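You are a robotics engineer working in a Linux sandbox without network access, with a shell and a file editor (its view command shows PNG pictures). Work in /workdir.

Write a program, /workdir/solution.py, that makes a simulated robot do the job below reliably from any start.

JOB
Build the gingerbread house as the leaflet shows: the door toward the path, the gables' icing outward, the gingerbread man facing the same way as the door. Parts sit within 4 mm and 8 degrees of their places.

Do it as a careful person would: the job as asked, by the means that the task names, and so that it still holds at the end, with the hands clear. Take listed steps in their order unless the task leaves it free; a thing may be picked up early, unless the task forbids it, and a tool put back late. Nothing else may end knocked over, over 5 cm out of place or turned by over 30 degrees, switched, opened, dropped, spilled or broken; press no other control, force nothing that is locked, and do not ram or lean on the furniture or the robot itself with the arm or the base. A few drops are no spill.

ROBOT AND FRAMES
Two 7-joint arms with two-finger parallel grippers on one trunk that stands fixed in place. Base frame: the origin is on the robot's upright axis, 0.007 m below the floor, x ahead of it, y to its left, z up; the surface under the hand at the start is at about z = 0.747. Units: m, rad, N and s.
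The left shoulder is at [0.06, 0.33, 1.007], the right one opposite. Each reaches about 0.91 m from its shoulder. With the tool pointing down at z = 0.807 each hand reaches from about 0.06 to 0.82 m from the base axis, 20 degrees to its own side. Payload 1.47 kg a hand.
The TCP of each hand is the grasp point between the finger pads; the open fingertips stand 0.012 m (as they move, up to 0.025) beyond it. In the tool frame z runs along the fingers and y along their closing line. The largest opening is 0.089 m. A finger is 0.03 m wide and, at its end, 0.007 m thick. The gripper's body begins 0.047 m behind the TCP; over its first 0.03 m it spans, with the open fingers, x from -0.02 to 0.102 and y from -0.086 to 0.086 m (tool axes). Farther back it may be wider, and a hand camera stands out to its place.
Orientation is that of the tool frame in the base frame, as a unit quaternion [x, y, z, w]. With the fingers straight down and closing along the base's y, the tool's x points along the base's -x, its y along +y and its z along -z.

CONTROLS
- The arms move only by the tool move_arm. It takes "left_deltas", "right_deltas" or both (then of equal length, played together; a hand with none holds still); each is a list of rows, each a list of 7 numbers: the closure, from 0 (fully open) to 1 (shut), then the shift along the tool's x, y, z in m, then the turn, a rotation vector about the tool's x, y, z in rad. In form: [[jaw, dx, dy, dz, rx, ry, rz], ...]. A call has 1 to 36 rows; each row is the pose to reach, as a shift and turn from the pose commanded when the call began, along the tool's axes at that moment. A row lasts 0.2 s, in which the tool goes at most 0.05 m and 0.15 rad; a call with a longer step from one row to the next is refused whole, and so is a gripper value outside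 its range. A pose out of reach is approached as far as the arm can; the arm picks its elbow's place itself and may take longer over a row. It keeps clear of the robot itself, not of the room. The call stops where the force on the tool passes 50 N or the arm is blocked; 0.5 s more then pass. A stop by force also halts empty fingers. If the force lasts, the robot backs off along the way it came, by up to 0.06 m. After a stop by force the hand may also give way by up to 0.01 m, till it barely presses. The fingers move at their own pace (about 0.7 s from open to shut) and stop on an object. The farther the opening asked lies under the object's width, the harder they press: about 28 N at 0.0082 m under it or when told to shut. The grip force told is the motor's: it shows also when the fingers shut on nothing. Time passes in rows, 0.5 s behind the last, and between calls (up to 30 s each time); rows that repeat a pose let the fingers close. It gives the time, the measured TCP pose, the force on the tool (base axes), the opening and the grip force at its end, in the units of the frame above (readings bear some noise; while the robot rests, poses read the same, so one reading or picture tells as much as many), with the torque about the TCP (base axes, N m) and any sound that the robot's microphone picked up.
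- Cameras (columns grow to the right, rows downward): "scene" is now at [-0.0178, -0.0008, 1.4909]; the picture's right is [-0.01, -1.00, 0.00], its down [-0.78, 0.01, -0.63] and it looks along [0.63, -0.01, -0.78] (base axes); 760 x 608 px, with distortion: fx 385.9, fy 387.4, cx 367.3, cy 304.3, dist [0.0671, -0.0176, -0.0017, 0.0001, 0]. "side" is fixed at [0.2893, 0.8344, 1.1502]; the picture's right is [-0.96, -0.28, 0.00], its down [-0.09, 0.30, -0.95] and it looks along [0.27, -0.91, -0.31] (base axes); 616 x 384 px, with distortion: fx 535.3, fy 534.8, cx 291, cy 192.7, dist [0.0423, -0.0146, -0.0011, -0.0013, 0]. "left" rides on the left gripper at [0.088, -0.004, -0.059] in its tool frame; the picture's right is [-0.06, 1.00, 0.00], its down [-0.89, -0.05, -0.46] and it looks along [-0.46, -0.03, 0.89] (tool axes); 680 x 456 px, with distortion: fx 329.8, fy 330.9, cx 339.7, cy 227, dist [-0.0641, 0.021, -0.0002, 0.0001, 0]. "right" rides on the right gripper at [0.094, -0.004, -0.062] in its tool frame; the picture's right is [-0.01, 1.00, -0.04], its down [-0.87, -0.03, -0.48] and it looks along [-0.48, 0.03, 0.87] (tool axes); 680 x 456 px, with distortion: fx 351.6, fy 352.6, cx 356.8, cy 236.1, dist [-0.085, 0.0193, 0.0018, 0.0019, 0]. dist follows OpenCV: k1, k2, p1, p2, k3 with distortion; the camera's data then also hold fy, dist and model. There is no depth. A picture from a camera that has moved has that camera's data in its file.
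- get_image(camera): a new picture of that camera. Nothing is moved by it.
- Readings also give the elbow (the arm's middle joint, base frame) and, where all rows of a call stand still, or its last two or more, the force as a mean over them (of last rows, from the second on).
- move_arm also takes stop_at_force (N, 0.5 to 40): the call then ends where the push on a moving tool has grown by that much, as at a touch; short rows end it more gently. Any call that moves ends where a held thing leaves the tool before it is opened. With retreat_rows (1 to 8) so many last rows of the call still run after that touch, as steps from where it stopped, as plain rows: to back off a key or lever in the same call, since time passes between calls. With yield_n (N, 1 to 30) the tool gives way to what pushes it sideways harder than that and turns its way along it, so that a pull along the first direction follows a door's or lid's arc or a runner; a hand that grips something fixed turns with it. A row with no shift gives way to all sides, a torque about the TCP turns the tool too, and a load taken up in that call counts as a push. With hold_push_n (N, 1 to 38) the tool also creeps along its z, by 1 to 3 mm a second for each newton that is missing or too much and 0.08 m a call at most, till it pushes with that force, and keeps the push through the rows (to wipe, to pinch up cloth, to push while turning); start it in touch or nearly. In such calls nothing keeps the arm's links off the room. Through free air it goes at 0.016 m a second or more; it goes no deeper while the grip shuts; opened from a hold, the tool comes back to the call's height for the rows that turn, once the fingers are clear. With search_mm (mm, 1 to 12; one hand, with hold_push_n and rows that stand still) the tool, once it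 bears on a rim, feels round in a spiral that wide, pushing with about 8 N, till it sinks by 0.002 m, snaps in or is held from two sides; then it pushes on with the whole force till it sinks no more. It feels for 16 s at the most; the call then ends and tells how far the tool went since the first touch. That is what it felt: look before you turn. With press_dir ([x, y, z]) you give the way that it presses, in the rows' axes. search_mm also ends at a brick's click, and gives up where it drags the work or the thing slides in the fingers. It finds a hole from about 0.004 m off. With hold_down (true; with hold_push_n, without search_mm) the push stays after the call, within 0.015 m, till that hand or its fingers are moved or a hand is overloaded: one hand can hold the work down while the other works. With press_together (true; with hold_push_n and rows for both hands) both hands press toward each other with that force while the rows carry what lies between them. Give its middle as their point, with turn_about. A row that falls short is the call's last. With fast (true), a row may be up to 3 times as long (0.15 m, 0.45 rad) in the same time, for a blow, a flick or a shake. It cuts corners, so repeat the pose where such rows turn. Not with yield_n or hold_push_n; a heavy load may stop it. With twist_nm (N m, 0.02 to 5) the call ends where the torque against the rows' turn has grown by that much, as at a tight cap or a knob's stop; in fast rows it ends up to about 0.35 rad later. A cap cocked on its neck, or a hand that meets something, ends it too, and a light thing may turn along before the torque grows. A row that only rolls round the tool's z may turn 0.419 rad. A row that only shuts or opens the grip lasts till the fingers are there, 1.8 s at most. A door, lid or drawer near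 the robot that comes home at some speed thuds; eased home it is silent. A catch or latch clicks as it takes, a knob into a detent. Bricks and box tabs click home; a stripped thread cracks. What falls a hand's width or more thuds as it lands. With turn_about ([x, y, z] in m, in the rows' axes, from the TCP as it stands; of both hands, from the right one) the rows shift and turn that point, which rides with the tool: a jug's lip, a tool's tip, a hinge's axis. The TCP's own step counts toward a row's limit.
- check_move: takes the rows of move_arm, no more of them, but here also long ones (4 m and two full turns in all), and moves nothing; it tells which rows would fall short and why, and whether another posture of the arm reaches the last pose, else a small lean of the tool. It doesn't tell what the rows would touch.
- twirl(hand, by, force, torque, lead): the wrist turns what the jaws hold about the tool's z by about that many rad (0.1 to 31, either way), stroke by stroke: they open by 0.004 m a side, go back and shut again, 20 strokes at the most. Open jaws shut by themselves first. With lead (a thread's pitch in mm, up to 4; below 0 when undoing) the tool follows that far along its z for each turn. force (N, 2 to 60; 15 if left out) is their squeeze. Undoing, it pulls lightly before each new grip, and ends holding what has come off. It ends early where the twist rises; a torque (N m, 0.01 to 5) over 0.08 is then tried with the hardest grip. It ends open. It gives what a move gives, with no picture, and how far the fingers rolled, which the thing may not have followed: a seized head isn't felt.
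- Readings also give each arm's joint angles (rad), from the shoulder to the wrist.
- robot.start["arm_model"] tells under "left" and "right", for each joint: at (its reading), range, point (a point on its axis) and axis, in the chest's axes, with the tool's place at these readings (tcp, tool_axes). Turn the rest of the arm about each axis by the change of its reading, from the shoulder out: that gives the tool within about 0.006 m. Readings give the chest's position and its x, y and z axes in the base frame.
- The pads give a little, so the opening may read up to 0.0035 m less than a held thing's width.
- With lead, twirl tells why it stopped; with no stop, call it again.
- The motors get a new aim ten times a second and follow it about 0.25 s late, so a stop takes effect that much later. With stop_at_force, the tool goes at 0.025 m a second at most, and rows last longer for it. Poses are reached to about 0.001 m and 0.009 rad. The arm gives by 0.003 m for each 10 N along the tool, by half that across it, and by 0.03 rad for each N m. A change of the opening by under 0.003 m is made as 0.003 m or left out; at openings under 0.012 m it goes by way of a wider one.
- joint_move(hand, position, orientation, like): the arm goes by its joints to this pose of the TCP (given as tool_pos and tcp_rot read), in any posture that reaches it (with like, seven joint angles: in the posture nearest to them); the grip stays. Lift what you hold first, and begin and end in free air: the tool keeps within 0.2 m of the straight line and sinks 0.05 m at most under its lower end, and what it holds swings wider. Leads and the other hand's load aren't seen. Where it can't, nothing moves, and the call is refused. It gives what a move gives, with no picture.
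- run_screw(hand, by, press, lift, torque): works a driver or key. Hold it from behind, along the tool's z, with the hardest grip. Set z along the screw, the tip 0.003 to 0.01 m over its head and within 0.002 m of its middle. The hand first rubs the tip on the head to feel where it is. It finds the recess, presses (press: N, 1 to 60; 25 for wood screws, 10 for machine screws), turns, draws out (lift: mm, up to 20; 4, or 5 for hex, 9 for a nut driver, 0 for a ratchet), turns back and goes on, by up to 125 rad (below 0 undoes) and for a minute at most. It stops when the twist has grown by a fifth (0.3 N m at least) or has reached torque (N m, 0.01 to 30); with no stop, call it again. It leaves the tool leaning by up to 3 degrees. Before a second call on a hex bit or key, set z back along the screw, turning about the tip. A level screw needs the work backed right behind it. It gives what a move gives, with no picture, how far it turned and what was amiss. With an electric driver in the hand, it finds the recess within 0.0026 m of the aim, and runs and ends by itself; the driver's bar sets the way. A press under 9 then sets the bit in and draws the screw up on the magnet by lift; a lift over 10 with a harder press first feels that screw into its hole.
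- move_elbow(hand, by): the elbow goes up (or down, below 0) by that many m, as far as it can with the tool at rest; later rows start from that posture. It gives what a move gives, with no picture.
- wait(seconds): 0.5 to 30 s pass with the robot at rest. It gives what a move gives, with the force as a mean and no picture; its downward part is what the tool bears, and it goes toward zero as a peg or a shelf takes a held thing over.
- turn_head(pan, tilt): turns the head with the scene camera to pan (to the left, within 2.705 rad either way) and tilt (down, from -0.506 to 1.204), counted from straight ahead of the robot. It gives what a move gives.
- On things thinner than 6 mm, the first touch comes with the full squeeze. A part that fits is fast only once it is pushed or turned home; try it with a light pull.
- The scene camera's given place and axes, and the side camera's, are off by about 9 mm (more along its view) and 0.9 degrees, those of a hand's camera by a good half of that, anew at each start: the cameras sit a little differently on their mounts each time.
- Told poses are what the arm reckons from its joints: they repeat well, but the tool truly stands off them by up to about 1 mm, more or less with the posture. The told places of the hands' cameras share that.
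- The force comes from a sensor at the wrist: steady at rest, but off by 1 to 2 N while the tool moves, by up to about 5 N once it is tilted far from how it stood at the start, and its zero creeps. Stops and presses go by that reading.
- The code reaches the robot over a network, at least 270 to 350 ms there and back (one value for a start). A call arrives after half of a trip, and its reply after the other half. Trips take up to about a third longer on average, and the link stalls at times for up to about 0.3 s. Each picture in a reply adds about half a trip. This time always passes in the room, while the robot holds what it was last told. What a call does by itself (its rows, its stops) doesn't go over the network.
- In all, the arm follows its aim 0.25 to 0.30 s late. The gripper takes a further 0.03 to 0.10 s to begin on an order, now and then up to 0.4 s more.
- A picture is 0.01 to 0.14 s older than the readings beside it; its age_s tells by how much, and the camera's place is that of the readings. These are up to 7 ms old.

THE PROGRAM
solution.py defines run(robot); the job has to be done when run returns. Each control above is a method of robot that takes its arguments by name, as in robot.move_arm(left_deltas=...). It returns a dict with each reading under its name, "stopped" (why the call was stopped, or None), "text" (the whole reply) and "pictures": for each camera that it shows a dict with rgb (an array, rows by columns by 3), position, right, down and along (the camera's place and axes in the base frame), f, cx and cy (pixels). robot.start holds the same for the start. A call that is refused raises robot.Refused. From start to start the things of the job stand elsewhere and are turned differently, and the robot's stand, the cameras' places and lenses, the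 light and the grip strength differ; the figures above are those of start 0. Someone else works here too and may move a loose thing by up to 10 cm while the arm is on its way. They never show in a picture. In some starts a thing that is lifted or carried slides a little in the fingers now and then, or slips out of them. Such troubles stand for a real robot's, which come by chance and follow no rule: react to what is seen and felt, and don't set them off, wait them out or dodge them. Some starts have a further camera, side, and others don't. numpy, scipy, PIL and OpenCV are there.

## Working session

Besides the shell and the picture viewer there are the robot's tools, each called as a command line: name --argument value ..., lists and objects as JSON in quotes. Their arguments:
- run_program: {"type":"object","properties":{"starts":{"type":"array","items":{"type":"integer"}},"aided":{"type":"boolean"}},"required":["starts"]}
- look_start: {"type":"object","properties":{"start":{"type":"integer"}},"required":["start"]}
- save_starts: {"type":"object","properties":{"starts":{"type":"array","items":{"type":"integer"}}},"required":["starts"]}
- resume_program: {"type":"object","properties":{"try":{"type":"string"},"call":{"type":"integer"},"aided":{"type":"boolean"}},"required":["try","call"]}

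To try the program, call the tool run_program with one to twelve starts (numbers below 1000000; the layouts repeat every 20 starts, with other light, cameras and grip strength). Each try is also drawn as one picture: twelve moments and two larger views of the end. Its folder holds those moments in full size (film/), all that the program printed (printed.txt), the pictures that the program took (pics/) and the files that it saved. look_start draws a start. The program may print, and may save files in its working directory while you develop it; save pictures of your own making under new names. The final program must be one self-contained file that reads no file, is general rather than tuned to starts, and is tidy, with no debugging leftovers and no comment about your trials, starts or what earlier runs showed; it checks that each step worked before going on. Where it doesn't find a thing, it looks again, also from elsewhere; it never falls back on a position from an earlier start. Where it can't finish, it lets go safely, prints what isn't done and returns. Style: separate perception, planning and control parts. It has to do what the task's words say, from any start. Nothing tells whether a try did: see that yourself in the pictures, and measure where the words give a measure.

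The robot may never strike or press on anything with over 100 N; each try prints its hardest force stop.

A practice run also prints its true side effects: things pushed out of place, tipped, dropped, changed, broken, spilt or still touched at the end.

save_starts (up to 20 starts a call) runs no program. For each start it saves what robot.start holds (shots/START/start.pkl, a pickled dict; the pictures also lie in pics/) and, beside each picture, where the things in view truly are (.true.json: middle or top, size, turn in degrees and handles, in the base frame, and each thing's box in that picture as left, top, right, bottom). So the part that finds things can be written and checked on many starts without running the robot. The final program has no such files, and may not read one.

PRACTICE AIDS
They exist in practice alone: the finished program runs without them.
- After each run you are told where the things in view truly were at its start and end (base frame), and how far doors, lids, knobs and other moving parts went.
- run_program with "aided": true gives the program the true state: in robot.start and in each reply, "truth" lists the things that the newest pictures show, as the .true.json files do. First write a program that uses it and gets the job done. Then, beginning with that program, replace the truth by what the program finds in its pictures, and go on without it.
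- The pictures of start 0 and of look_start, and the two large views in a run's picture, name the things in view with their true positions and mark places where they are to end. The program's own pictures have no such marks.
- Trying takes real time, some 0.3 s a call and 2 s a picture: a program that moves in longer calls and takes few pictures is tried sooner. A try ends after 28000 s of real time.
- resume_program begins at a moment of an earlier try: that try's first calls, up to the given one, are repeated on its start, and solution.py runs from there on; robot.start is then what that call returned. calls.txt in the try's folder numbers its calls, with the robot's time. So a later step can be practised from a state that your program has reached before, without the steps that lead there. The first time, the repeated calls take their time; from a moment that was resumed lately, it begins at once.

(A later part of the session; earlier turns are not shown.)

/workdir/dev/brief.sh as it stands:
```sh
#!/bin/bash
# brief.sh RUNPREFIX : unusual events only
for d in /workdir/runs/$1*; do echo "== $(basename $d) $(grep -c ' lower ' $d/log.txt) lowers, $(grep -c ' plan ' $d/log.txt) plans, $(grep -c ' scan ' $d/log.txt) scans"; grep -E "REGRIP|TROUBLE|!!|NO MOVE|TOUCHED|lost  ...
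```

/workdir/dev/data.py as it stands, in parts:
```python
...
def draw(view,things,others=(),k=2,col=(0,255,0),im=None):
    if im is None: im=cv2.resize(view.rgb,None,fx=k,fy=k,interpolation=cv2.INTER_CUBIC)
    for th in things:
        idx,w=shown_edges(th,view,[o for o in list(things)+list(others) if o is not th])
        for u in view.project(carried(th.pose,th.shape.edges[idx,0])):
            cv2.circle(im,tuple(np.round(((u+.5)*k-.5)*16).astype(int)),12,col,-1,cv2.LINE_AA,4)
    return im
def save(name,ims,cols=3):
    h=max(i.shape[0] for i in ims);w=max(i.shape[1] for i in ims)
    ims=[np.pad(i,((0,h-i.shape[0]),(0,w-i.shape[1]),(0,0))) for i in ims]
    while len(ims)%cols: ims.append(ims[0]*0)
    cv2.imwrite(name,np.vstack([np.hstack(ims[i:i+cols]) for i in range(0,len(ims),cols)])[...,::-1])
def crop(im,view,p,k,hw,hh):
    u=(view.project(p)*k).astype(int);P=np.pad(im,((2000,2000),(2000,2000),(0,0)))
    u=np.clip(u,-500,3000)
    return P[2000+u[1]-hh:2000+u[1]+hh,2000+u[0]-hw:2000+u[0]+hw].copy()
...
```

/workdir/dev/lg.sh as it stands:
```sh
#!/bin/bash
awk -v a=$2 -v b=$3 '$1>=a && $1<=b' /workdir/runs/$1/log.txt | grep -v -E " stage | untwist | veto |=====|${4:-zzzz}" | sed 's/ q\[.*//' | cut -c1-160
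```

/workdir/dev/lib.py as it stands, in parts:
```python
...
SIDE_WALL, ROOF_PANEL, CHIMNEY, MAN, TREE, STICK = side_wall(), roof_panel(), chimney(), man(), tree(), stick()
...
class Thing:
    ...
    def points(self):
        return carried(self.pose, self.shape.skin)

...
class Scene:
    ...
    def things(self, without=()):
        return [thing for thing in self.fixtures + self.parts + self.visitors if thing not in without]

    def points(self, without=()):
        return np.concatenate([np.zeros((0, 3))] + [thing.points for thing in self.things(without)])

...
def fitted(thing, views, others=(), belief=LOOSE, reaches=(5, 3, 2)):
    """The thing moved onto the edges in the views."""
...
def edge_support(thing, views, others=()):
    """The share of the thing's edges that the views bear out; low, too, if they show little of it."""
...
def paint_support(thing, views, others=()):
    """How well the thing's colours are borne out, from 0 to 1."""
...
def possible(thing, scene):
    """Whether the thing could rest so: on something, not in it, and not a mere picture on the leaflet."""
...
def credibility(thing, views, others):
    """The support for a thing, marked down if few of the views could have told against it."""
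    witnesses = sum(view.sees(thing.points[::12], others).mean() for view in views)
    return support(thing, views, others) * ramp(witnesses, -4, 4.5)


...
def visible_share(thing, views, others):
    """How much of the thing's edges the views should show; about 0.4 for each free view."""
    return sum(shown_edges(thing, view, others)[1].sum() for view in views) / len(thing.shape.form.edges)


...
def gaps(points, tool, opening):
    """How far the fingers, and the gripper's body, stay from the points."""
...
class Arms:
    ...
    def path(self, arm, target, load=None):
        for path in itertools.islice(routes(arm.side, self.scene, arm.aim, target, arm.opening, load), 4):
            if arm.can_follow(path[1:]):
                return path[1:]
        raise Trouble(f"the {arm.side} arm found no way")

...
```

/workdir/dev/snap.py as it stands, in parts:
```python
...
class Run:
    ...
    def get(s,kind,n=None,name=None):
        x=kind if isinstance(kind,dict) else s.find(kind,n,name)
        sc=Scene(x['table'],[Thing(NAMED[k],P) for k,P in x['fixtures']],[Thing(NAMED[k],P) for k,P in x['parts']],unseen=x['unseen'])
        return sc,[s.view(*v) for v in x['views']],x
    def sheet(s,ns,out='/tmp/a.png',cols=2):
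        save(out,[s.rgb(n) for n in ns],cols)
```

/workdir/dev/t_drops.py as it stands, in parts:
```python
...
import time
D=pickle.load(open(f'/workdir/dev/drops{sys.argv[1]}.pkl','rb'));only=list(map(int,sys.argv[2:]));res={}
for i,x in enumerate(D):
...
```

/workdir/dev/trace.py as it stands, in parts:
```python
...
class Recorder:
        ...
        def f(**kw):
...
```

run_program --starts '[60,61,62,63,64,65,66,67]'

```text
start 60: the program ran to its end; ended at 1166 s after 519 calls; force stops 0; side effects: none; picture: runs/033_start60/film.png
truly, at the start (base frame, m): house base middle [0.598, 0.034, 0.759], turned 108.0 degrees; door gable middle [0.681, 0.278, 0.809], turned 93.0 degrees; window gable middle [0.633, 0.284, 0.809], turned 94.0 degrees; side wall middle [0.521, 0.275, 0.79], turned -86.0 degrees; roof panel middle [0.466, -0.208, 0.77], turned -150.0 degrees; side wall middle [0.575, 0.279, 0.79], turned 94.0 degrees; roof panel middle [0.622, -0.209, 0.77], turned -101.0 degrees; gingerbread chimney middle [0.444, -0.325, 0.772], turned 85.0 degrees; gingerbread tree middle [0.471, 0.229, 0.793], turned -86.0 degrees; gingerbread man middle [0.465, 0.313, 0.79], turned -86.0 degrees; peppermint stick middle [0.55, -0.318, 0.784], turned 152.0 degrees; peppermint stick middle [0.611, -0.327, 0.784], turned -2.0 degrees; gingerbread board middle [0.583, 0.28, 0.757], turned -86.0 degrees; roof board middle [0.554, -0.238, 0.759], turned -98.0 degrees
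truly, at the end (base frame, m): house base middle [0.598, 0.034, 0.759], turned 108.0 degrees; door gable middle [0.616, 0.04, 0.81], turned 108.0 degrees; window gable middle [0.522, 0.01, 0.81], turned -72.0 degrees; side wall middle [0.585, -0.019, 0.791], turned 18.0 degrees; roof panel middle [0.558, 0.061, 0.852], turned -72.0 degrees; side wall middle [0.555, 0.069, 0.791], turned -162.0 degrees; roof panel middle [0.582, -0.011, 0.852], turned 108.0 degrees; gingerbread chimney middle [0.57, 0.026, 0.884], turned -72.0 degrees; gingerbread tree middle [0.656, -0.044, 0.794], turned -72.0 degrees; gingerbread man middle [0.599, 0.131, 0.791], turned 108.0 degrees; peppermint stick middle [0.655, 0.091, 0.785], turned 73.0 degrees; peppermint stick middle [0.678, 0.022, 0.785], turned -141.0 degrees
The gingerbread house is built.

start 61: the program ran to its end; ended at 1215 s after 551 calls; force stops 0; side effects: none; picture: runs/033_start61/film.png
truly, at the start (base frame, m): house base middle [0.471, 0.065, 0.761], turned -82.0 degrees; door gable middle [0.449, 0.305, 0.81], turned 103.0 degrees; window gable middle [0.513, 0.319, 0.81], turned 103.0 degrees; side wall middle [0.34, 0.28, 0.792], turned 103.0 degrees; roof panel middle [0.331, -0.193, 0.771], turned 154.0 degrees; side wall middle [0.393, 0.292, 0.792], turned 103.0 degrees; roof panel middle [0.474, -0.176, 0.771], turned -117.0 degrees; gingerbread chimney middle [0.396, -0.293, 0.778], turned -142.0 degrees; gingerbread tree middle [0.298, 0.227, 0.795], turned -77.0 degrees; gingerbread man middle [0.3, 0.296, 0.792], turned -68.0 degrees; peppermint stick middle [0.434, -0.25, 0.785], turned 3.0 degrees; peppermint stick middle [0.516, -0.258, 0.785], turned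 113.0 degrees; gingerbread board middle [0.4, 0.294, 0.759], turned -77.0 degrees; roof board middle [0.434, -0.202, 0.76], turned -73.0 degrees; gingerbread leaflet middle [0.74, -0.018, 0.881], turned -86.0 degrees
truly, at the end (base frame, m): house base middle [0.471, 0.065, 0.761], turned -82.0 degrees; door gable middle [0.452, 0.062, 0.811], turned -82.0 degrees; window gable middle [0.55, 0.076, 0.811], turned 98.0 degrees; side wall middle [0.495, 0.115, 0.793], turned 9.0 degrees; roof panel middle [0.508, 0.031, 0.853], turned 98.0 degrees; side wall middle [0.509, 0.023, 0.793], turned -171.0 degrees; roof panel middle [0.496, 0.107, 0.853], turned -82.0 degrees; gingerbread chimney middle [0.501, 0.069, 0.885], turned 98.0 degrees; gingerbread tree middle [0.428, 0.151, 0.796], turned 99.0 degrees; gingerbread man middle [0.455, -0.031, 0.793], turned -82.0 degrees; peppermint stick middle [0.394, 0.09, 0.786], turned -99.0 degrees; peppermint stick middle [0.405, 0.019, 0.786], turned -90.0 degrees; gingerbread board middle [0.4, 0.294, 0.759], turned -77.0 degrees; red t-shirt middle [0.51, -0.774, 0.78], its own corners (two of the hem, then the upper outer ends) [[0.589, -0.764, 0.75], [0.518, -0.777, 0.75], [0.455, -0.678, 0.75], [0.57, -0.847, 0.75]], the middle of its top edge [0.425, -0.757, 0.754], 21% lying open
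The gingerbread house is built.

start 62: the program ran to its end; ended at 1079 s after 505 calls; force stops 0; side effects: none; picture: runs/033_start62/film.png
truly, at the start (base frame, m): house base middle [0.646, 0.046, 0.759], turned -101.0 degrees; door gable middle [0.607, 0.282, 0.808], turned 81.0 degrees; window gable middle [0.693, 0.278, 0.808], turned 88.0 degrees; side wall middle [0.516, 0.284, 0.79], turned 88.0 degrees; roof panel middle [0.497, -0.177, 0.769], turned 60.0 degrees; side wall middle [0.57, 0.282, 0.79], turned 88.0 degrees; roof panel middle [0.645, -0.218, 0.769], turned 70.0 degrees; gingerbread chimney middle [0.446, -0.232, 0.776], turned 60.0 degrees; gingerbread tree middle [0.465, 0.328, 0.793], turned 88.0 degrees; gingerbread man middle [0.462, 0.244, 0.79], turned 88.0 degrees; peppermint stick middle [0.555, -0.246, 0.783], turned -109.0 degrees; peppermint stick middle [0.606, -0.279, 0.783], turned 56.0 degrees; gingerbread board middle [0.578, 0.282, 0.757], turned -92.0 degrees; roof board middle [0.566, -0.215, 0.758], turned -112.0 degrees
truly, at the end (base frame, m): house base middle [0.646, 0.046, 0.759], turned -101.0 degrees; door gable middle [0.627, 0.05, 0.809], turned -101.0 degrees; window gable middle [0.724, 0.031, 0.809], turned 79.0 degrees; side wall middle [0.685, 0.085, 0.791], turned 169.0 degrees; roof panel middle [0.683, 0.078, 0.852], turned 79.0 degrees; side wall middle [0.667, -0.005, 0.791], turned 170.0 degrees; roof panel middle [0.668, 0.003, 0.852], turned -101.0 degrees; gingerbread chimney middle [0.677, 0.04, 0.883], turned -101.0 degrees; gingerbread tree middle [0.634, 0.143, 0.794], turned -101.0 degrees; gingerbread man middle [0.599, -0.039, 0.791], turned -101.0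 degrees; peppermint stick middle [0.569, 0.024, 0.784], turned 129.0 degrees; peppermint stick middle [0.582, 0.095, 0.784], turned -109.0 degrees
The gingerbread house is built.

start 63: the program ran to its end; ended at 1796 s after 849 calls; force stops 0; side effects: none; picture: runs/033_start63/film.png
truly, at the start (base frame, m): house base middle [0.479, -0.007, 0.758], turned -80.0 degrees; door gable middle [0.507, 0.231, 0.808], turned -78.0 degrees; window gable middle [0.463, 0.243, 0.808], turned -85.0 degrees; side wall middle [0.352, 0.233, 0.789], turned 95.0 degrees; roof panel middle [0.398, -0.254, 0.769], turned 108.0 degrees; side wall middle [0.383, 0.243, 0.789], turned 102.0 degrees; roof panel middle [0.534, -0.207, 0.769], turned -85.0 degrees; gingerbread chimney middle [0.401, -0.367, 0.776], turned 51.0 degrees; gingerbread tree middle [0.303, 0.186, 0.792], turned 95.0 degrees; gingerbread man middle [0.313, 0.256, 0.789], turned 102.0 degrees; peppermint stick middle [0.462, -0.327, 0.783], turned 99.0 degrees; peppermint stick middle [0.562, -0.287, 0.783], turned -38.0 degrees; roof board middle [0.475, -0.263, 0.758], turned -82.0 degrees; gingerbread leaflet middle [0.775, -0.037, 0.879], turned -90.0 degrees; gingerbread board middle [0.414, 0.239, 0.756], turned -85.0 degrees
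truly, at the end (base frame, m): house base middle [0.479, -0.007, 0.758], turned -80.0 degrees; door gable middle [0.461, -0.01, 0.809], turned -80.0 degrees; window gable middle [0.557, 0.007, 0.809], turned 100.0 degrees; side wall middle [0.502, 0.044, 0.79], turned -170.0 degrees; roof panel middle [0.517, -0.039, 0.851], turned -80.0 degrees; side wall middle [0.518, -0.047, 0.79], turned -170.0 degrees; roof panel middle [0.503, 0.036, 0.851], turned -80.0 degrees; gingerbread chimney middle [0.509, -0.002, 0.883], turned -80.0 degrees; gingerbread tree middle [0.433, 0.079, 0.793], turned 101.0 degrees; gingerbread man middle [0.467, -0.103, 0.79], turned -80.0 degrees; peppermint stick middle [0.415, -0.055, 0.784], turned 139.0 degrees; peppermint stick middle [0.401, 0.016, 0.784], turned 28.0 degrees; gingerbread board middle [0.413, 0.239, 0.756], turned -85.0 degrees; roof board middle [0.475, -0.263, 0.758], turned -82.0 degrees
tree: the part slipped out of the fingers
tree: the part slipped out of the fingers
The gingerbread house is built.

start 64: the program ran to its end; ended at 2206 s after 962 calls; force stops 0; side effects: none; picture: runs/033_start64/film.png
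truly, at the start (base frame, m): house base middle [0.626, -0.066, 0.759], turned -92.0 degrees; door gable middle [0.593, 0.197, 0.808], turned 76.0 degrees; window gable middle [0.656, 0.182, 0.808], turned 77.0 degrees; side wall middle [0.485, 0.224, 0.79], turned 76.0 degrees; roof panel middle [0.469, -0.283, 0.769], turned -93.0 degrees; side wall middle [0.537, 0.211, 0.79], turned 75.0 degrees; roof panel middle [0.617, -0.286, 0.769], turned 83.0 degrees; gingerbread chimney middle [0.429, -0.452, 0.76], turned -162.0 degrees; gingerbread tree middle [0.423, 0.196, 0.793], turned 76.0 degrees; gingerbread man middle [0.443, 0.277, 0.79], turned 76.0 degrees; peppermint stick middle [0.525, -0.392, 0.783], turned 140.0 degrees; peppermint stick middle [0.616, -0.37, 0.783], turned 81.0 degrees; gingerbread board middle [0.545, 0.209, 0.757], turned -104.0 degrees; roof board middle [0.553, -0.323, 0.758], turned -93.0 degrees
truly, at the end (base frame, m): house base middle [0.626, -0.067, 0.759], turned -92.0 degrees; door gable middle [0.607, -0.067, 0.809], turned -92.0 degrees; window gable middle [0.705, -0.07, 0.809], turned 88.0 degrees; side wall middle [0.655, -0.114, 0.791], turned -2.0 degrees; roof panel middle [0.656, -0.107, 0.852], turned 88.0 degrees; side wall middle [0.658, -0.022, 0.791], turned 178.0 degrees; roof panel middle [0.658, -0.031, 0.852], turned 88.0 degrees; gingerbread chimney middle [0.656, -0.068, 0.883], turned -92.0 degrees; gingerbread tree middle [0.423, 0.196, 0.793], turned 76.0 degrees; gingerbread man middle [0.593, -0.158, 0.791], turned -93.0 degrees; peppermint stick middle [0.525, -0.392, 0.783], turned 140.0 degrees; peppermint stick middle [0.616, -0.37, 0.783], turned 81.0 degrees; roof board middle [0.553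, -0.323, 0.758], turned -93.0 degrees
window gable: the part slipped out of the fingers
side wall: it met something on its way in
Stopped: not found: window gable.
Not in place: window gable, tree, peppermint stick, peppermint stick

start 65: the program ran to its end; ended at 1090 s after 505 calls; force stops 0; side effects: none; picture: runs/033_start65/film.png
truly, at the start (base frame, m): house base middle [0.48, 0.036, 0.749], turned -80.0 degrees; door gable middle [0.51, 0.266, 0.798], turned 96.0 degrees; window gable middle [0.445, 0.259, 0.798], turned 96.0 degrees; side wall middle [0.334, 0.246, 0.78], turned 96.0 degrees; roof panel middle [0.366, -0.233, 0.759], turned 6.0 degrees; side wall middle [0.388, 0.253, 0.78], turned 96.0 degrees; roof panel middle [0.502, -0.195, 0.759], turned -108.0 degrees; gingerbread chimney middle [0.285, -0.335, 0.753], turned -175.0 degrees; gingerbread tree middle [0.286, 0.199, 0.783], turned -84.0 degrees; gingerbread man middle [0.295, 0.284, 0.78], turned -85.0 degrees; peppermint stick middle [0.428, -0.31, 0.773], turned -159.0 degrees; peppermint stick middle [0.507, -0.293, 0.773], turned 121.0 degrees; roof board middle [0.441, -0.231, 0.748], turned -84.0 degrees; gingerbread leaflet middle [0.744, 0.022, 0.869], turned -79.0 degrees; gingerbread board middle [0.396, 0.253, 0.747], turned -84.0 degrees
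truly, at the end (base frame, m): house base middle [0.48, 0.036, 0.749], turned -80.0 degrees; door gable middle [0.461, 0.032, 0.799], turned -80.0 degrees; window gable middle [0.559, 0.05, 0.799], turned 100.0 degrees; side wall middle [0.503, 0.087, 0.781], turned 10.0 degrees; roof panel middle [0.517, 0.004, 0.842], turned 100.0 degrees; side wall middle [0.519, -0.004, 0.781], turned -170.0 degrees; roof panel middle [0.503, 0.078, 0.842], turned -80.0 degrees; gingerbread chimney middle [0.51, 0.041, 0.873], turned -80.0 degrees; gingerbread tree middle [0.435, 0.122, 0.784], turned 100.0 degrees; gingerbread man middle [0.467, -0.06, 0.781], turned -81.0 degrees; peppermint stick middle [0.403, 0.059, 0.774], turned -11.0 degrees; peppermint stick middle [0.415, -0.012, 0.774], turned -83.0 degrees; gingerbread board middle [0.396, 0.253, 0.747], turned -84.0 degrees; roof board middle [0.441, -0.231, 0.748], turned -84.0 degrees
The gingerbread house is built.

start 66: the program ran to its end; ended at 1270 s after 596 calls; force stops 0; side effects: none; picture: runs/033_start66/film.png
truly, at the start (base frame, m): house base middle [0.492, -0.096, 0.76], turned -101.0 degrees; door gable middle [0.558, 0.147, 0.81], turned -90.0 degrees; window gable middle [0.478, 0.148, 0.81], turned -90.0 degrees; side wall middle [0.381, 0.146, 0.791], turned 90.0 degrees; roof panel middle [0.371, -0.37, 0.771], turned 22.0 degrees; side wall middle [0.435, 0.147, 0.791], turned 90.0 degrees; roof panel middle [0.517, -0.346, 0.771], turned -56.0 degrees; gingerbread chimney middle [0.306, -0.442, 0.778], turned 145.0 degrees; gingerbread tree middle [0.328, 0.104, 0.794], turned 90.0 degrees; gingerbread man middle [0.328, 0.188, 0.791], turned 90.0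 degrees; peppermint stick middle [0.412, -0.452, 0.785], turned 169.0 degrees; peppermint stick middle [0.506, -0.435, 0.785], turned 98.0 degrees; roof board middle [0.415, -0.371, 0.76], turned -90.0 degrees; gingerbread board middle [0.443, 0.147, 0.758], turned -90.0 degrees; gingerbread leaflet middle [0.764, -0.158, 0.881], turned -83.0 degrees
truly, at the end (base frame, m): house base middle [0.492, -0.096, 0.76], turned -101.0 degrees; door gable middle [0.473, -0.093, 0.811], turned -101.0 degrees; window gable middle [0.57, -0.112, 0.811], turned 78.0 degrees; side wall middle [0.513, -0.148, 0.792], turned -11.0 degrees; roof panel middle [0.515, -0.14, 0.853], turned 79.0 degrees; side wall middle [0.532, -0.057, 0.792], turned -11.0 degrees; roof panel middle [0.53, -0.065, 0.853], turned -101.0 degrees; gingerbread chimney middle [0.523, -0.103, 0.885], turned 79.0 degrees; gingerbread tree middle [0.482, 0.0, 0.795], turned -101.0 degrees; gingerbread man middle [0.445, -0.18, 0.792], turned -102.0 degrees; peppermint stick middle [0.429, -0.047, 0.786], turned -3.0 degrees; peppermint stick middle [0.415, -0.117, 0.786], turned -121.0 degrees; roof board middle [0.415, -0.371, 0.76], turned -90.0 degrees
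peppermint stick: the part slipped out of the fingers
The gingerbread house is built.

start 67: the program ran to its end; ended at 1196 s after 546 calls; force stops 0; side effects: none; picture: runs/033_start67/film.png
truly, at the start (base frame, m): house base middle [0.541, -0.064, 0.758], turned -100.0 degrees; door gable middle [0.492, 0.188, 0.808], turned 78.0 degrees; window gable middle [0.576, 0.181, 0.808], turned 82.0 degrees; side wall middle [0.4, 0.205, 0.789], turned 82.0 degrees; roof panel middle [0.423, -0.292, 0.769], turned -77.0 degrees; side wall middle [0.454, 0.197, 0.789], turned -99.0 degrees; roof panel middle [0.58, -0.411, 0.769], turned -143.0 degrees; gingerbread chimney middle [0.35, -0.433, 0.776], turned -43.0 degrees; gingerbread tree middle [0.342, 0.17, 0.792], turned 82.0 degrees; gingerbread man middle [0.353, 0.254, 0.789], turned 82.0 degrees; peppermint stick middle [0.411, -0.421, 0.783], turned 130.0 degrees; peppermint stick middle [0.498, -0.46, 0.783], turned -25.0 degrees; roof board middle [0.45, -0.371, 0.758], turned -102.0 degrees; gingerbread board middle [0.462, 0.196, 0.756], turned -98.0 degrees; gingerbread leaflet middle [0.802, -0.139, 0.879], turned -86.0 degrees
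truly, at the end (base frame, m): house base middle [0.541, -0.064, 0.758], turned -100.0 degrees; door gable middle [0.522, -0.061, 0.809], turned -100.0 degrees; window gable middle [0.618, -0.078, 0.809], turned 80.0 degrees; side wall middle [0.563, -0.115, 0.79], turned -9.0 degrees; roof panel middle [0.565, -0.107, 0.851], turned 80.0 degrees; side wall middle [0.578, -0.024, 0.79], turned -10.0 degrees; roof panel middle [0.577, -0.032, 0.851], turned 80.0 degrees; gingerbread chimney middle [0.57, -0.069, 0.883], turned 80.0 degrees; gingerbread tree middle [0.527, 0.031, 0.793], turned -99.0 degrees; gingerbread man middle [0.496, -0.15, 0.79], turned -100.0 degrees; peppermint stick middle [0.476, -0.016, 0.784], turned 40.0 degrees; peppermint stick middle [0.463, -0.087, 0.784], turned 101.0 degrees; roof board middle [0.45, -0.371, 0.758], turned -102.0 degrees
roof panel: the part slipped out of the fingers
The gingerbread house is built.
```

```bash
cd /workdir && dev/brief.sh 033; grep -E "window gable" runs/033_start64/log.txt | sed 's/ q\[.*//' | cut -c1-150 | tail -22
```

```text
== 033_start60 15 lowers, 11 plans, 3 scans
== 033_start61 11 lowers, 11 plans, 5 scans
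== 033_start62 13 lowers, 11 plans, 3 scans
== 033_start63 20 lowers, 20 plans, 7 scans
379 830 TROUBLE the part slipped out of the fingers
410 888 plan right tree w74 pen1.5 cost 15.8 tilt 1>0  REGRIP
455 988 TROUBLE the part slipped out of the fingers
552 1174 scan [433.8 78.8 756.9] 8 lost ['tree']
553 1174 plan left chimney w26 pen0.0 cost 0.5 tilt 1>0  REGRIP
671 1412 plan left chimney w26 pen0.0 cost 0.5 tilt 2>0  REGRIP
== 033_start64 11 lowers, 13 plans, 19 scans
140 292 TROUBLE the part slipped out of the fingers
170 337 plan left window gable w0 pen0.0 cost 1.2 tilt 18>18  REGRIP
202 407 plan left window gable w80 pen1.0 cost 27.9 tilt 6>0  REGRIP
234 479 plan left window gable w80 pen1.0 cost 17.9 tilt 0>90  REGRIP
364 780 TROUBLE it met something on its way in
374 804 TROUBLE the right arm found no way
   x2
612 1286 scan [ 592.3 -158.3 754.8] 8 lost ['window gable']
959 2168 TROUBLE not found: window gable
== 033_start65 12 lowers, 11 plans, 3 scans
== 033_start66 23 lowers, 11 plans, 4 scans
422 949 carry TOUCHED [429.2 -46.2 848.6]
495 1065 TROUBLE the part slipped out of the fingers
== 033_start67 12 lowers, 12 plans, 4 scans
285 616 TROUBLE the part slipped out of the fingers
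202 407 plan left window gable w80 pen1.0 cost 27.9 tilt 6>0 from [708.9 91.7 756.7] REGRIP [481.7 9.1 750.4] 10s
207 423 refit window gable 1 1.32 [ 0.2 -0.1 -0. ][-0.3 0. -0.2] tilt 87.6
209 426 refit window gable 1 1.31 [ 0.2 -0.1 0. ][-0.1 0.1 -0.1] tilt 87.5
233 479 refit window gable 2 1.27 [ 0.3 -0.4 0.4][-0. -0.2 -0.1] tilt 90.0
233 479 ===== 1 window gable
234 479 plan left window gable w80 pen1.0 cost 17.9 tilt 0>90 from [429.6 -0.4 750. ] REGRIP [455.1 16.5 794.3] 5s
238 493 refit window gable 1 1.23 [ 0. 0. -0.4][-0.2 -0. 0.2] tilt 89.8
240 495 refit window gable 1 1.23 [-0.2 -0. -0.1][-0. -0. -0.] tilt 89.8
263 544 refit window gable 2 1.03 [-0.4 0.5 0.3][-0.5 -0. 0.1] tilt 73.2
263 544 ===== 1 window gable
267 554 plan right window gable w8 pen0.0 cost 1.3 tilt 28>45 from [429.5 59.9 809.9] 6s
270 560 refit window gable 1 1.23 [-0. 0.4 -0. ][ 0.2 -0.1 -0. ] tilt 73.1
272 563 refit window gable 1 1.22 [-0. -0.1 -0. ][ 0.1 0. -0. ] tilt 73.1
300 634 refit window gable 2 1.08 [0.3 0.5 0.1][ 0. 0.1 -0.2] tilt 0.2
337 724 refit window gable 2 1.22 [ 0.1 0.4 -0.2][-0.1 0.1 0.3] tilt 0.2
419 873 refit window gable 8 1.04 [-2.8 0.7 -1.2][-0. -0. 0.1] tilt 0.1
454 941 refit window gable 2 1.19 [ 0.4 -0.7 -0.4][ 0.1 -0.1 0.1] tilt 0.1
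488 1020 refit window gable 2 0.93 [ 0.3 -0.5 -0.1][-0. -0. 0.] tilt 0.1
519 1090 refit window gable 2 0.19 [ 0.2 -0.1 0. ][0. 0.1 0.2] tilt 0.2
612 1286 refit window gable 8 0.31 [ 0.3 -0.1 0. ][ 0. -0. 0.3] tilt 0.1
612 1286 scan [ 592.3 -158.3 754.8] 8 lost ['window gable']
959 2168 TROUBLE not found: window gable
```

```bash
cd /workdir && dev/lg.sh 033_start64 337 425 anchor; dev/lg.sh 033_start64 583 645; cat > /tmp/t5.py <<'E'
import sys;sys.path.insert(0,'/workdir/dev')
from snap import *
r=Run('033_start64')
sc,views,x=r.get('refit',612,'window gable');t=Thing(WINDOW_GABLE,x['pose']);o=[p for p in sc.things() if p.shape is not WINDOW_GABLE]
print([(round(visible_share(t,[v],o),2),round(edge_support(t,[v],o),2)) for v in views],paint_support(t,views,o))
save('/tmp/a.png',[crop(draw(v,[t],o,k=1.5),v,t.middle,1.5,220,190) for v in views],4)
for x in r.snaps:
    if x['kind']=='scan' and x['n']>612:
        sc,views,x=r.get(x);f=fitted(t,views,o,reaches=(8,5,3));g=fitted(Thing(t.shape.form,t.pose),views,o,reaches=(8,5,3));print(x['n'],'%.2f %.2f share %.2f cred %.2f'%(f.score,g.score,visible_share(t,views,o),credibility(g,views,o)),possible(g,sc),possible(t,sc))
E
python3 /tmp/t5.py
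```

```text
337 724 base True sh 0.64 0.86 [-0. -0.3 -0. ][-0. 0. -0.]
337 724 refit side wall 2 1.01 [ 1. 0.4 -0.4][-1.3 -0.1 0.2] tilt 1.3
337 724 icing False 44.6 [44.6, -0.3]
337 724 refit door gable 2 0.98 [-0.1 -0.1 0.1][ 0. -0.1 0.4] tilt 0.1
337 724 refit window gable 2 1.22 [ 0.1 0.4 -0.2][-0.1 0.1 0.3] tilt 0.2
341 733 plan left side wall w8 pen0.2 cost 0.4 tilt 15>15 from [536.4 211.4 789.3] 7s
345 739 refit side wall 1 0.86 [-0.1 -0.2 -0. ][ 0.1 0. -0.3] tilt 0.1
347 742 refit side wall 1 0.85 [-0. -0.1 -0. ][ 0. -0. -0.1] tilt 0.1
349 747 close True 0.008 23.4
352 761 carry ok [657.6 35.5 861.8]
356 766 base True sh 0.18 1.01 [-0.9 0.7 0.1][0. 0. 0.]
356 766 hand 2 0.83 [-0.1 0.1 0.2][0.1 0.1 0.3] tilt 0.3
360 770 base True sh 0.16 0.90 [-0.3 0.2 0.1][ 0. 0. -0.]
360 770 hand 2 0.89 [-0. -0. 0.2][0.1 0.1 0. ] tilt 0.4
363 776 base True sh 0.19 1.23 [ 0.9 -0.1 0. ][-0. 0. 0.]
363 776 hand 2 0.90 [-0.1 -0.1 0. ][ 0.1 -0. 0.1] tilt 0.3
364 780 TROUBLE it met something on its way in
370 804 carry ok [714.4 119.3 851.2]
374 804 TROUBLE the right arm found no way
378 804 TROUBLE the right arm found no way
382 813 hand 2 0.95 [-0.2 -0.1 0.2][-0.5 -0.2 -0.4] tilt 0.5
386 818 hand 2 1.03 [ 0.1 -0.1 0. ][-0.2 -0. -0. ] tilt 0.1
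388 826 lower 0.3 err [ 0.3 -0.2 0.3][-0.2 -0.1 -0.1]
419 873 fixture rack board 8 1.31 [ 0.1 -0.1 0.1][-0. -0. 0.]
419 873 refit window gable 8 1.04 [-2.8 0.7 -1.2][-0. -0. 0.1] tilt 0.1
419 873 refit side wall 8 1.03 [ 0.1 0.7 -0.1][ 0. 0. -0.] tilt 0.0
419 873 scan [715. 120. 746.4] 8 lost []
420 873 plan left side wall w8 pen0.2 cost 0.4 tilt 15>15 from [714.7 120.6 780.2] 2s
423 882 refit side wall 1 1.08 [-0. 0. -0.][-0. -0. -0.3] tilt 0.0
425 885 refit side wall 1 1.13 [ 0.3 -0.1 -0. ][0. 0. 0.] tilt 0.1
588 1256 base True sh 0.49 1.11 [-0.7 -0. -0. ][-0. 0. -0.2]
588 1256 refit gingerbread man 2 0.84 [-0.2 0.3 -0.4][ 0. -0. -0.1] tilt 0.0
588 1256 icing False 3.9 [3.9, 0.0]
588 1256 refit door gable 2 0.68 [-0.3 0.1 0.3][-0. -0.2 0.5] tilt 0.1
588 1256 refit side wall 2 0.99 [-0.2 1.3 -0.4][1.1 1.1 1. ] tilt 1.0
612 1286 fixture house base 8 1.19 [-0.6 -0.2 -0.3][-0. 0. 0.2]
612 1286 fixture roof board 8 1.08 [0.2 0.4 0.1][-0. 0. 0.1]
612 1286 refit door gable 8 0.96 [-0. 0.4 0. ][ 0.1 -0.3 0.2] tilt 0.2
612 1286 refit window gable 8 0.31 [ 0.3 -0.1 0. ][ 0. -0. 0.3] tilt 0.1
612 1286 refit side wall 8 0.87 [-0. 0.7 0.1][0.1 0. 0.2] tilt 1.2
612 1286 refit roof panel 8 0.86 [ 0.6 -0.4 0.7][-0.1 0.2 0.4] tilt 35.1
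612 1286 refit roof panel 8 1.01 [-0.2 0.3 -0.4][-0. -0.2 -0. ] tilt 35.2
612 1286 refit chimney 8 0.85 [ 0.1 -0.5 0.5][ 0.1 -0.1 -0.7] tilt 1.7
612 1286 refit gingerbread man 8 1.05 [-0.3 -0.1 -0.3][-0. 0.1 -0.6] tilt 0.1
612 1286 scan [ 592.3 -158.3 754.8] 8 lost ['window gable']
637 1351 fixture house base 8 1.17 [ 0.1 0.5 -0. ][-0. -0. 0.1]
637 1351 refit door gable 8 0.86 [-0.1 -0.1 0.1][0.2 0.1 0.3] tilt 0.2
637 1351 refit side wall 8 1.01 [ 0.2 -0.3 -0.5][ 0.1 -0.1 -0.4] tilt 1.1
637 1351 refit side wall 8 0.95 [ 0.2 -0.3 0.1][ 0. -0. -0.] tilt 0.5
637 1351 refit roof panel 8 0.97 [-0.1 0.2 0.3][-0.2 0.3 -0.1] tilt 35.5
637 1351 refit roof panel 8 1.00 [ 0.1 -0.2 0.2][-0. -0.2 -0. ] tilt 35.1
637 1351 refit chimney 8 0.99 [-0.2 0.3 -0.1][ 0.2 0. -0.1] tilt 1.8
637 1351 refit gingerbread man 8 1.01 [ 0. -0.2 0.1][-0. -0. 0.2] tilt 0.1
637 1351 scan [703.5 -72.5 765.2] 8 lost []
[(np.float64(0.09), np.float64(0.21)), (np.float64(0.05), np.float64(0.11)), (np.float64(0.04), np.float64(0.13)), (np.float64(0.03), np.float64(0.01)), (np.float64(0.0), np.float64(0.0)), (np.float64(0.03), np.float64(0.07)), (np.float64(0.06), np.float64(0.19)), (np.float64(0.09), np.float64(0.1))] 0.6443575579386491
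637 0.78 0.75 share 0.41 cred 0.45 True True
664 0.78 0.78 share 0.33 cred 0.42 True True
690 0.75 0.75 share 0.29 cred 0.38 True True
717 0.66 0.66 share 0.25 cred 0.34 True True
744 0.51 0.51 share 0.25 cred 0.27 True True
772 0.36 0.36 share 0.04 cred 0.17 True True
799 0.00 0.00 share 0.00 cred 0.00 True True
825 0.75 0.75 share 0.20 cred 0.39 True True
850 0.70 0.70 share 0.09 cred 0.34 True True
877 0.83 0.83 share 0.41 cred 0.44 True True
905 0.84 0.84 share 0.34 cred 0.46 True True
932 0.74 0.74 share 0.33 cred 0.38 True True
959 0.78 0.78 share 0.22 cred 0.41 True True
```

View /tmp/a.png

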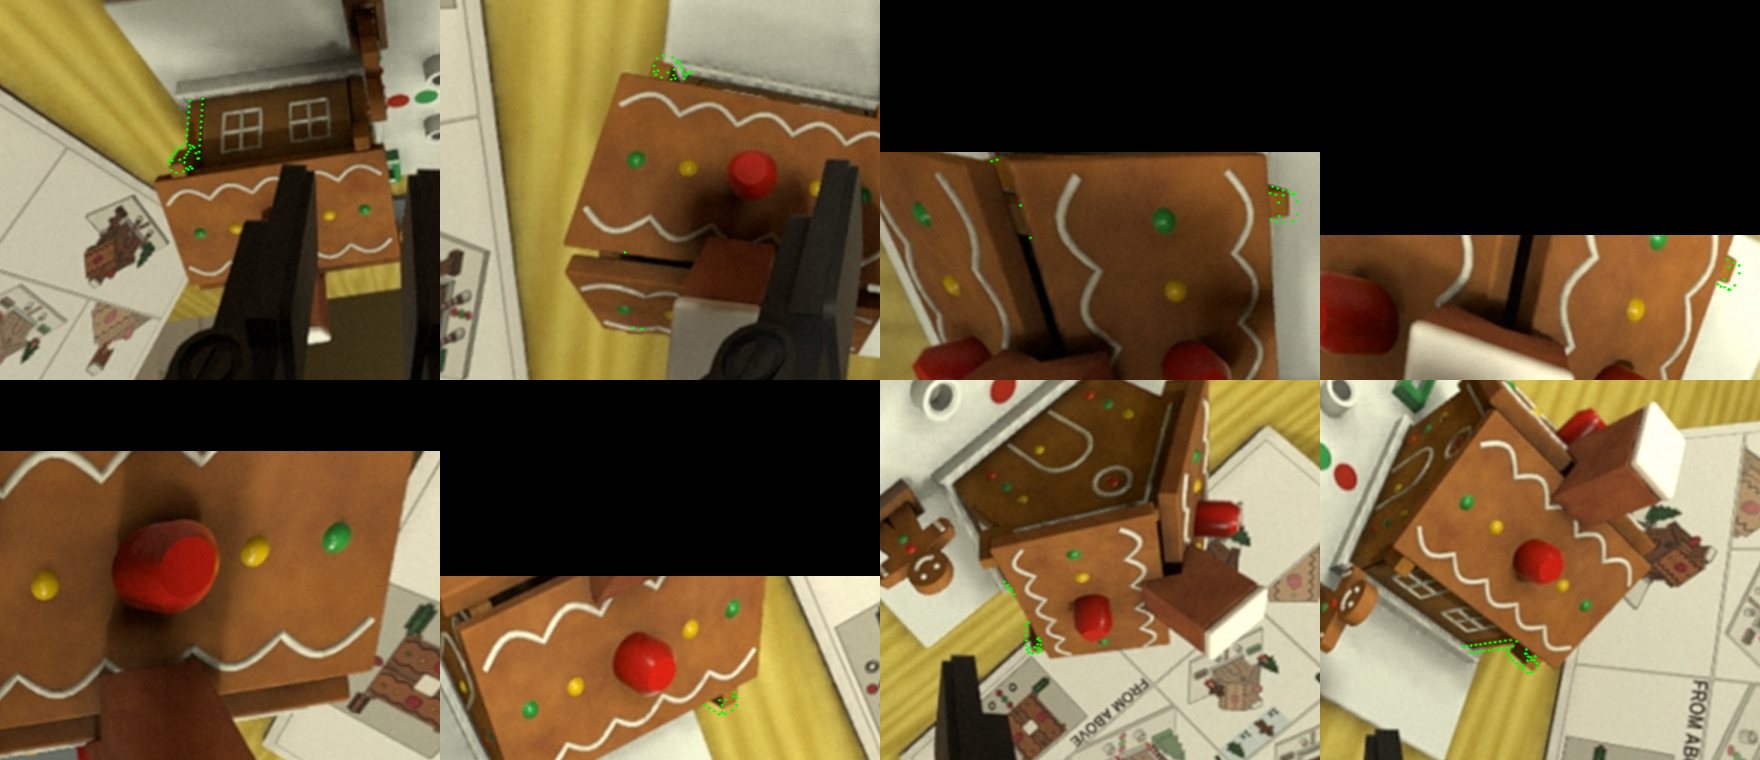

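```bash
cd /workdir && dev/lg.sh 033_start63 290 760 'anchor| base | close | 1 [01]\.[0-9][0-9] ' | grep -E "plan|TROUBLE|scan|found|tree|chimney|lower" | cut -c1-140
```

```text
297 640 plan right chimney w26 pen0.0 cost 0.0 tilt 0>0 from [ 400.9 -367.9 774.5] 4s
319 700 lower -0.8 err [ 0.6 0.4 -0.8][-0.1 -0.1 -0.2]
330 721 refit chimney 2 1.23 [ 0.6 0.8 -1. ][-0. -0.2 0.1] tilt 0.2
331 721 plan right gingerbread man w8 pen0.0 cost 0.8 tilt 0>0 from [313.8 256. 788.8] 4s
356 784 lower 0.4 err [-0.1 -0.2 0.4][-0.5 -0.1 -0.4]
369 811 plan left tree w8 pen0.1 cost 0.3 tilt 15>15 from [303.5 186.1 791.9] 12s
379 830 TROUBLE the part slipped out of the fingers
406 872 scan [344.1 151. 746.1] 8 lost []
406 872 found tree [327.7 100.3 750. ] up [-0.01, -1.0, 0.0] 1.41 1.41 0.00
410 888 plan right tree w74 pen1.5 cost 15.8 tilt 1>0 from [327.7 100.3 750. ] REGRIP [340. -53. 750.1] 13s
431 935 lower 0.7 err [ 0.2 -0.6 -0.3][ 0.1 -0.1 0.1]
441 954 refit tree 2 1.28 [-0.1 -0.1 -0.1][ 0.1 -0.3 -0. ] tilt 89.9
444 964 plan left tree w40 pen1.6 cost 6.8 tilt 30>60 from [340.1 -89.9 750.1] 10s
455 988 TROUBLE the part slipped out of the fingers
482 1028 refit chimney 8 0.79 [-0. 0.5 1.4][-0.9 0.1 -0.6] tilt 1.0
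482 1028 scan [376.3 25.4 746.1] 8 lost []
482 1028 found tree [373.3 18.7 764.8] up [-0.34, -0.89, 0.29] 1.27 1.27 0.00
485 1048 plan right tree w40 pen1.6 cost 5.7 tilt 33>45 from [373.3 18.7 764.8] 14s
509 1091 lower 17.0 err [-0.6 -1. 17.1][-0.3 0.1 0.1]
514 1107 lower 1.4 err [0.5 0. 1.4][ 0.1 -0.1 -0. ]
525 1131 refit tree 2 0.29 [-7.1 1.9 1.7][ 2.2 -1.2 -0.2] tilt 2.5
552 1174 refit chimney 8 0.89 [0.2 1.4 0.2][ 0.2 0. -0.1] tilt 0.8
552 1174 refit tree 8 0.33 [-6.4 -1.3 -1.5][-2.2 3. 1.3] tilt 3.7
552 1174 scan [433.8 78.8 756.9] 8 lost ['tree']
552 1174 found tree [423.9 70.9 772.3] up [0.01, -1.0, 0.0] 1.34 1.34 0.00
553 1174 plan left chimney w26 pen0.0 cost 0.5 tilt 1>0 from [511.6 -1.2 882.5] REGRIP [625. 30. 746.1] 11s
574 1236 lower 0.6 err [0.7 0.2 0.6][ 0.3 -0.3 -0.2]
582 1248 refit chimney 2 1.18 [ 0.6 -0. -0.2][ 0.1 0.2 -0. ] tilt 0.2
583 1248 plan left chimney w26 pen0.0 cost 0.0 tilt 0>0 from [625.6 30. 766.1] 3s
603 1292 lower 0.4 err [ 0.3 -0.6 0.4][ 0.1 -0.1 -0.2]
611 1304 refit chimney 2 1.11 [-0.3 -0.5 0.3][ 0. 0. -0.] tilt 0.0
612 1304 plan left tree w40 pen1.5 cost 5.7 tilt 30>60 from [423.9 70.9 772.3] 5s
637 1359 lower -0.2 err [-0.3 -0.1 -0.4][0.3 0. 0. ]
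645 1373 refit tree 2 1.13 [ 0.1 0.1 -0. ][0. 0.1 0.5] tilt 0.1
670 1412 refit chimney 8 0.93 [ 0.5 -6.7 0.5][ 0.2 1.8 -0.7] tilt 1.9
670 1412 refit tree 8 1.03 [ 0.3 0. -0.5][ 0. 0.1 -0. ] tilt 0.1
670 1412 scan [433.1 78.8 756.7] 8 lost []
671 1412 plan left chimney w26 pen0.0 cost 0.5 tilt 2>0 from [515.9 0.5 882.5] REGRIP [625. 30. 746.1] 9s
692 1468 lower 0.5 err [ 0.3 -0.5 0.5][0. 0.3 0.3]
700 1480 refit chimney 2 1.32 [ 0.6 -0.6 -0.1][0.2 0.1 0.3] tilt 0.3
701 1480 plan left roof panel w19 pen0.6 cost 0.6 tilt 5>5 from [510.5 37. 851.4] 6s
722 1522 lower 0.2 err [0.2 0.5 0.1][ 0. -0. 0.1]
730 1537 refit tree 2 1.24 [-0.2 0.1 0.2][ 0. -0. 0.1] tilt 0.1
731 1537 plan left chimney w26 pen0.0 cost 0.0 tilt 0>0 from [625.8 29.9 766.2] 3s
752 1586 lower 0.6 err [-0.1 -0.7 0.6][-0. -0.2 -0.1]
760 1598 refit chimney 2 1.18 [-0.4 -0.9 0.2][ 0.1 -0. 0. ] tilt 0.1
```

```bash
cd /workdir && dev/lg.sh 033_start63 485 525 'anchor' | cut -c1-120; dev/lg.sh 033_start63 612 645 'anchor' | cut -c1-120; cat > /tmp/t5.py <<'E'
import sys;sys.path.insert(0,'/workdir/dev')
from snap import *
r=Run('033_start63');ims=[]
for x in r.snaps:
    if x['kind']=='hand' and (505<x['n']<515 or 631<x['n']<637):
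        sc,views,x=r.get(x);t=Thing(TREE,x['pose']);print(x['n'],gaps(sc.points(),x['tool'],.04))
        ims+=[draw(v,[t],sc.things(),k=1) for v in views]
save('/tmp/a.png',ims,2)
E
python3 /tmp/t5.py
```

```text
485 1048 plan right tree w40 pen1.6 cost 5.7 tilt 33>45 from [373.3 18.7 764.8] 14s
489 1055 refit tree 1 1.08 [ 0.8 -0.2 0.4][ 0.2 0.3 -0.1] tilt 73.3
491 1057 refit tree 1 1.04 [ 0.2 -0. 0. ][ 0.1 0.1 -0. ] tilt 73.3
493 1063 close True 0.0413 16.7
496 1072 carry ok [385.2 83.9 839.3]
500 1076 base True sh 0.14 0.55 [0.1 2.3 0.1][-0. 0. 0.3]
500 1076 hand 2 1.16 [-0. -1.2 -0.7][-0.4 0.4 0.3] tilt 0.8
504 1081 base True sh 0.12 0.87 [0.9 1.8 0.2][-0. 0. -0.1]
504 1081 hand 2 1.11 [-0. -0.1 0. ][-0. 0.1 0.1] tilt 0.2
507 1086 base True sh 0.12 0.72 [-0.3 -0.5 0. ][0. 0. 0.1]
507 1086 hand 2 1.07 [ 0. 0.1 -0. ][-0.1 0.1 0. ] tilt 0.3
509 1091 lower 17.0 err [-0.6 -1. 17.1][-0.3 0.1 0.1]
512 1092 base True sh 0.12 0.70 [-0. 0.4 0.1][-0. 0. -0.1]
512 1092 hand 2 0.47 [ 0.2 6.5 -3.1][ 4.5 -0.6 -0.4] tilt 4.7
514 1107 lower 1.4 err [0.5 0. 1.4][ 0.1 -0.1 -0. ]
525 1131 base True sh 0.43 0.97 [-1. -3.1 0.3][-0. -0. -0.]
525 1131 refit tree 2 0.29 [-7.1 1.9 1.7][ 2.2 -1.2 -0.2] tilt 2.5
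612 1304 plan left tree w40 pen1.5 cost 5.7 tilt 30>60 from [423.9 70.9 772.3] 5s
616 1317 refit tree 1 1.32 [ 0.1 -0. -0.5][ 0.1 -0.2 0. ] tilt 89.8
618 1320 refit tree 1 1.18 [0.1 0. 0.2][ 0.1 -0.1 0. ] tilt 89.8
620 1325 close True 0.0413 16.7
624 1338 carry ok [386.6 84. 836. ]
628 1343 base True sh 0.22 1.03 [-0. -0. 0.1][-0. 0. 0.4]
628 1343 hand 2 1.24 [-0.1 0.1 -0.1][-0. 0.1 0.1] tilt 0.2
632 1347 base True sh 0.20 1.09 [-0.3 0.1 0.1][-0. 0. -0.]
632 1347 hand 2 1.27 [-0.1 0. -0. ][-0. 0. 0.1] tilt 0.2
635 1352 base True sh 0.14 1.18 [ 0.1 -0.1 0. ][-0. -0. -0.1]
635 1352 hand 2 1.16 [-0.1 -0. -0. ][-0. -0. 0.] tilt 0.2
637 1359 lower -0.2 err [-0.3 -0.1 -0.4][0.3 0. 0. ]
645 1373 base True sh 0.58 1.16 [-0.1 -0. 0.1][-0. -0. -0.1]
645 1373 refit tree 2 1.13 [ 0.1 0.1 -0. ][0. 0.1 0.5] tilt 0.1
645 1373 refit door gable 2 1.12 [0.2 0.1 0.4][-0.5 -0.1 0.3] tilt 0.5
645 1373 refit side wall 2 0.95 [-0.1 0.2 0.1][-0. -0. -0.1] tilt 0.3
645 1373 refit roof panel 2 0.95 [-0. 6.6 -0.1][-0.6 0.1 -0.1] tilt 35.0
507 (np.float64(0.00483013804306918), np.float64(0.04669399714896537))
512 (np.float64(0.005488677543049507), np.float64(0.047710263506796705))
632 (np.float64(0.0256623598167198), np.float64(0.06859528686328695))
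635 (np.float64(0.004511709308112738), np.float64(0.054342540615809766))
```

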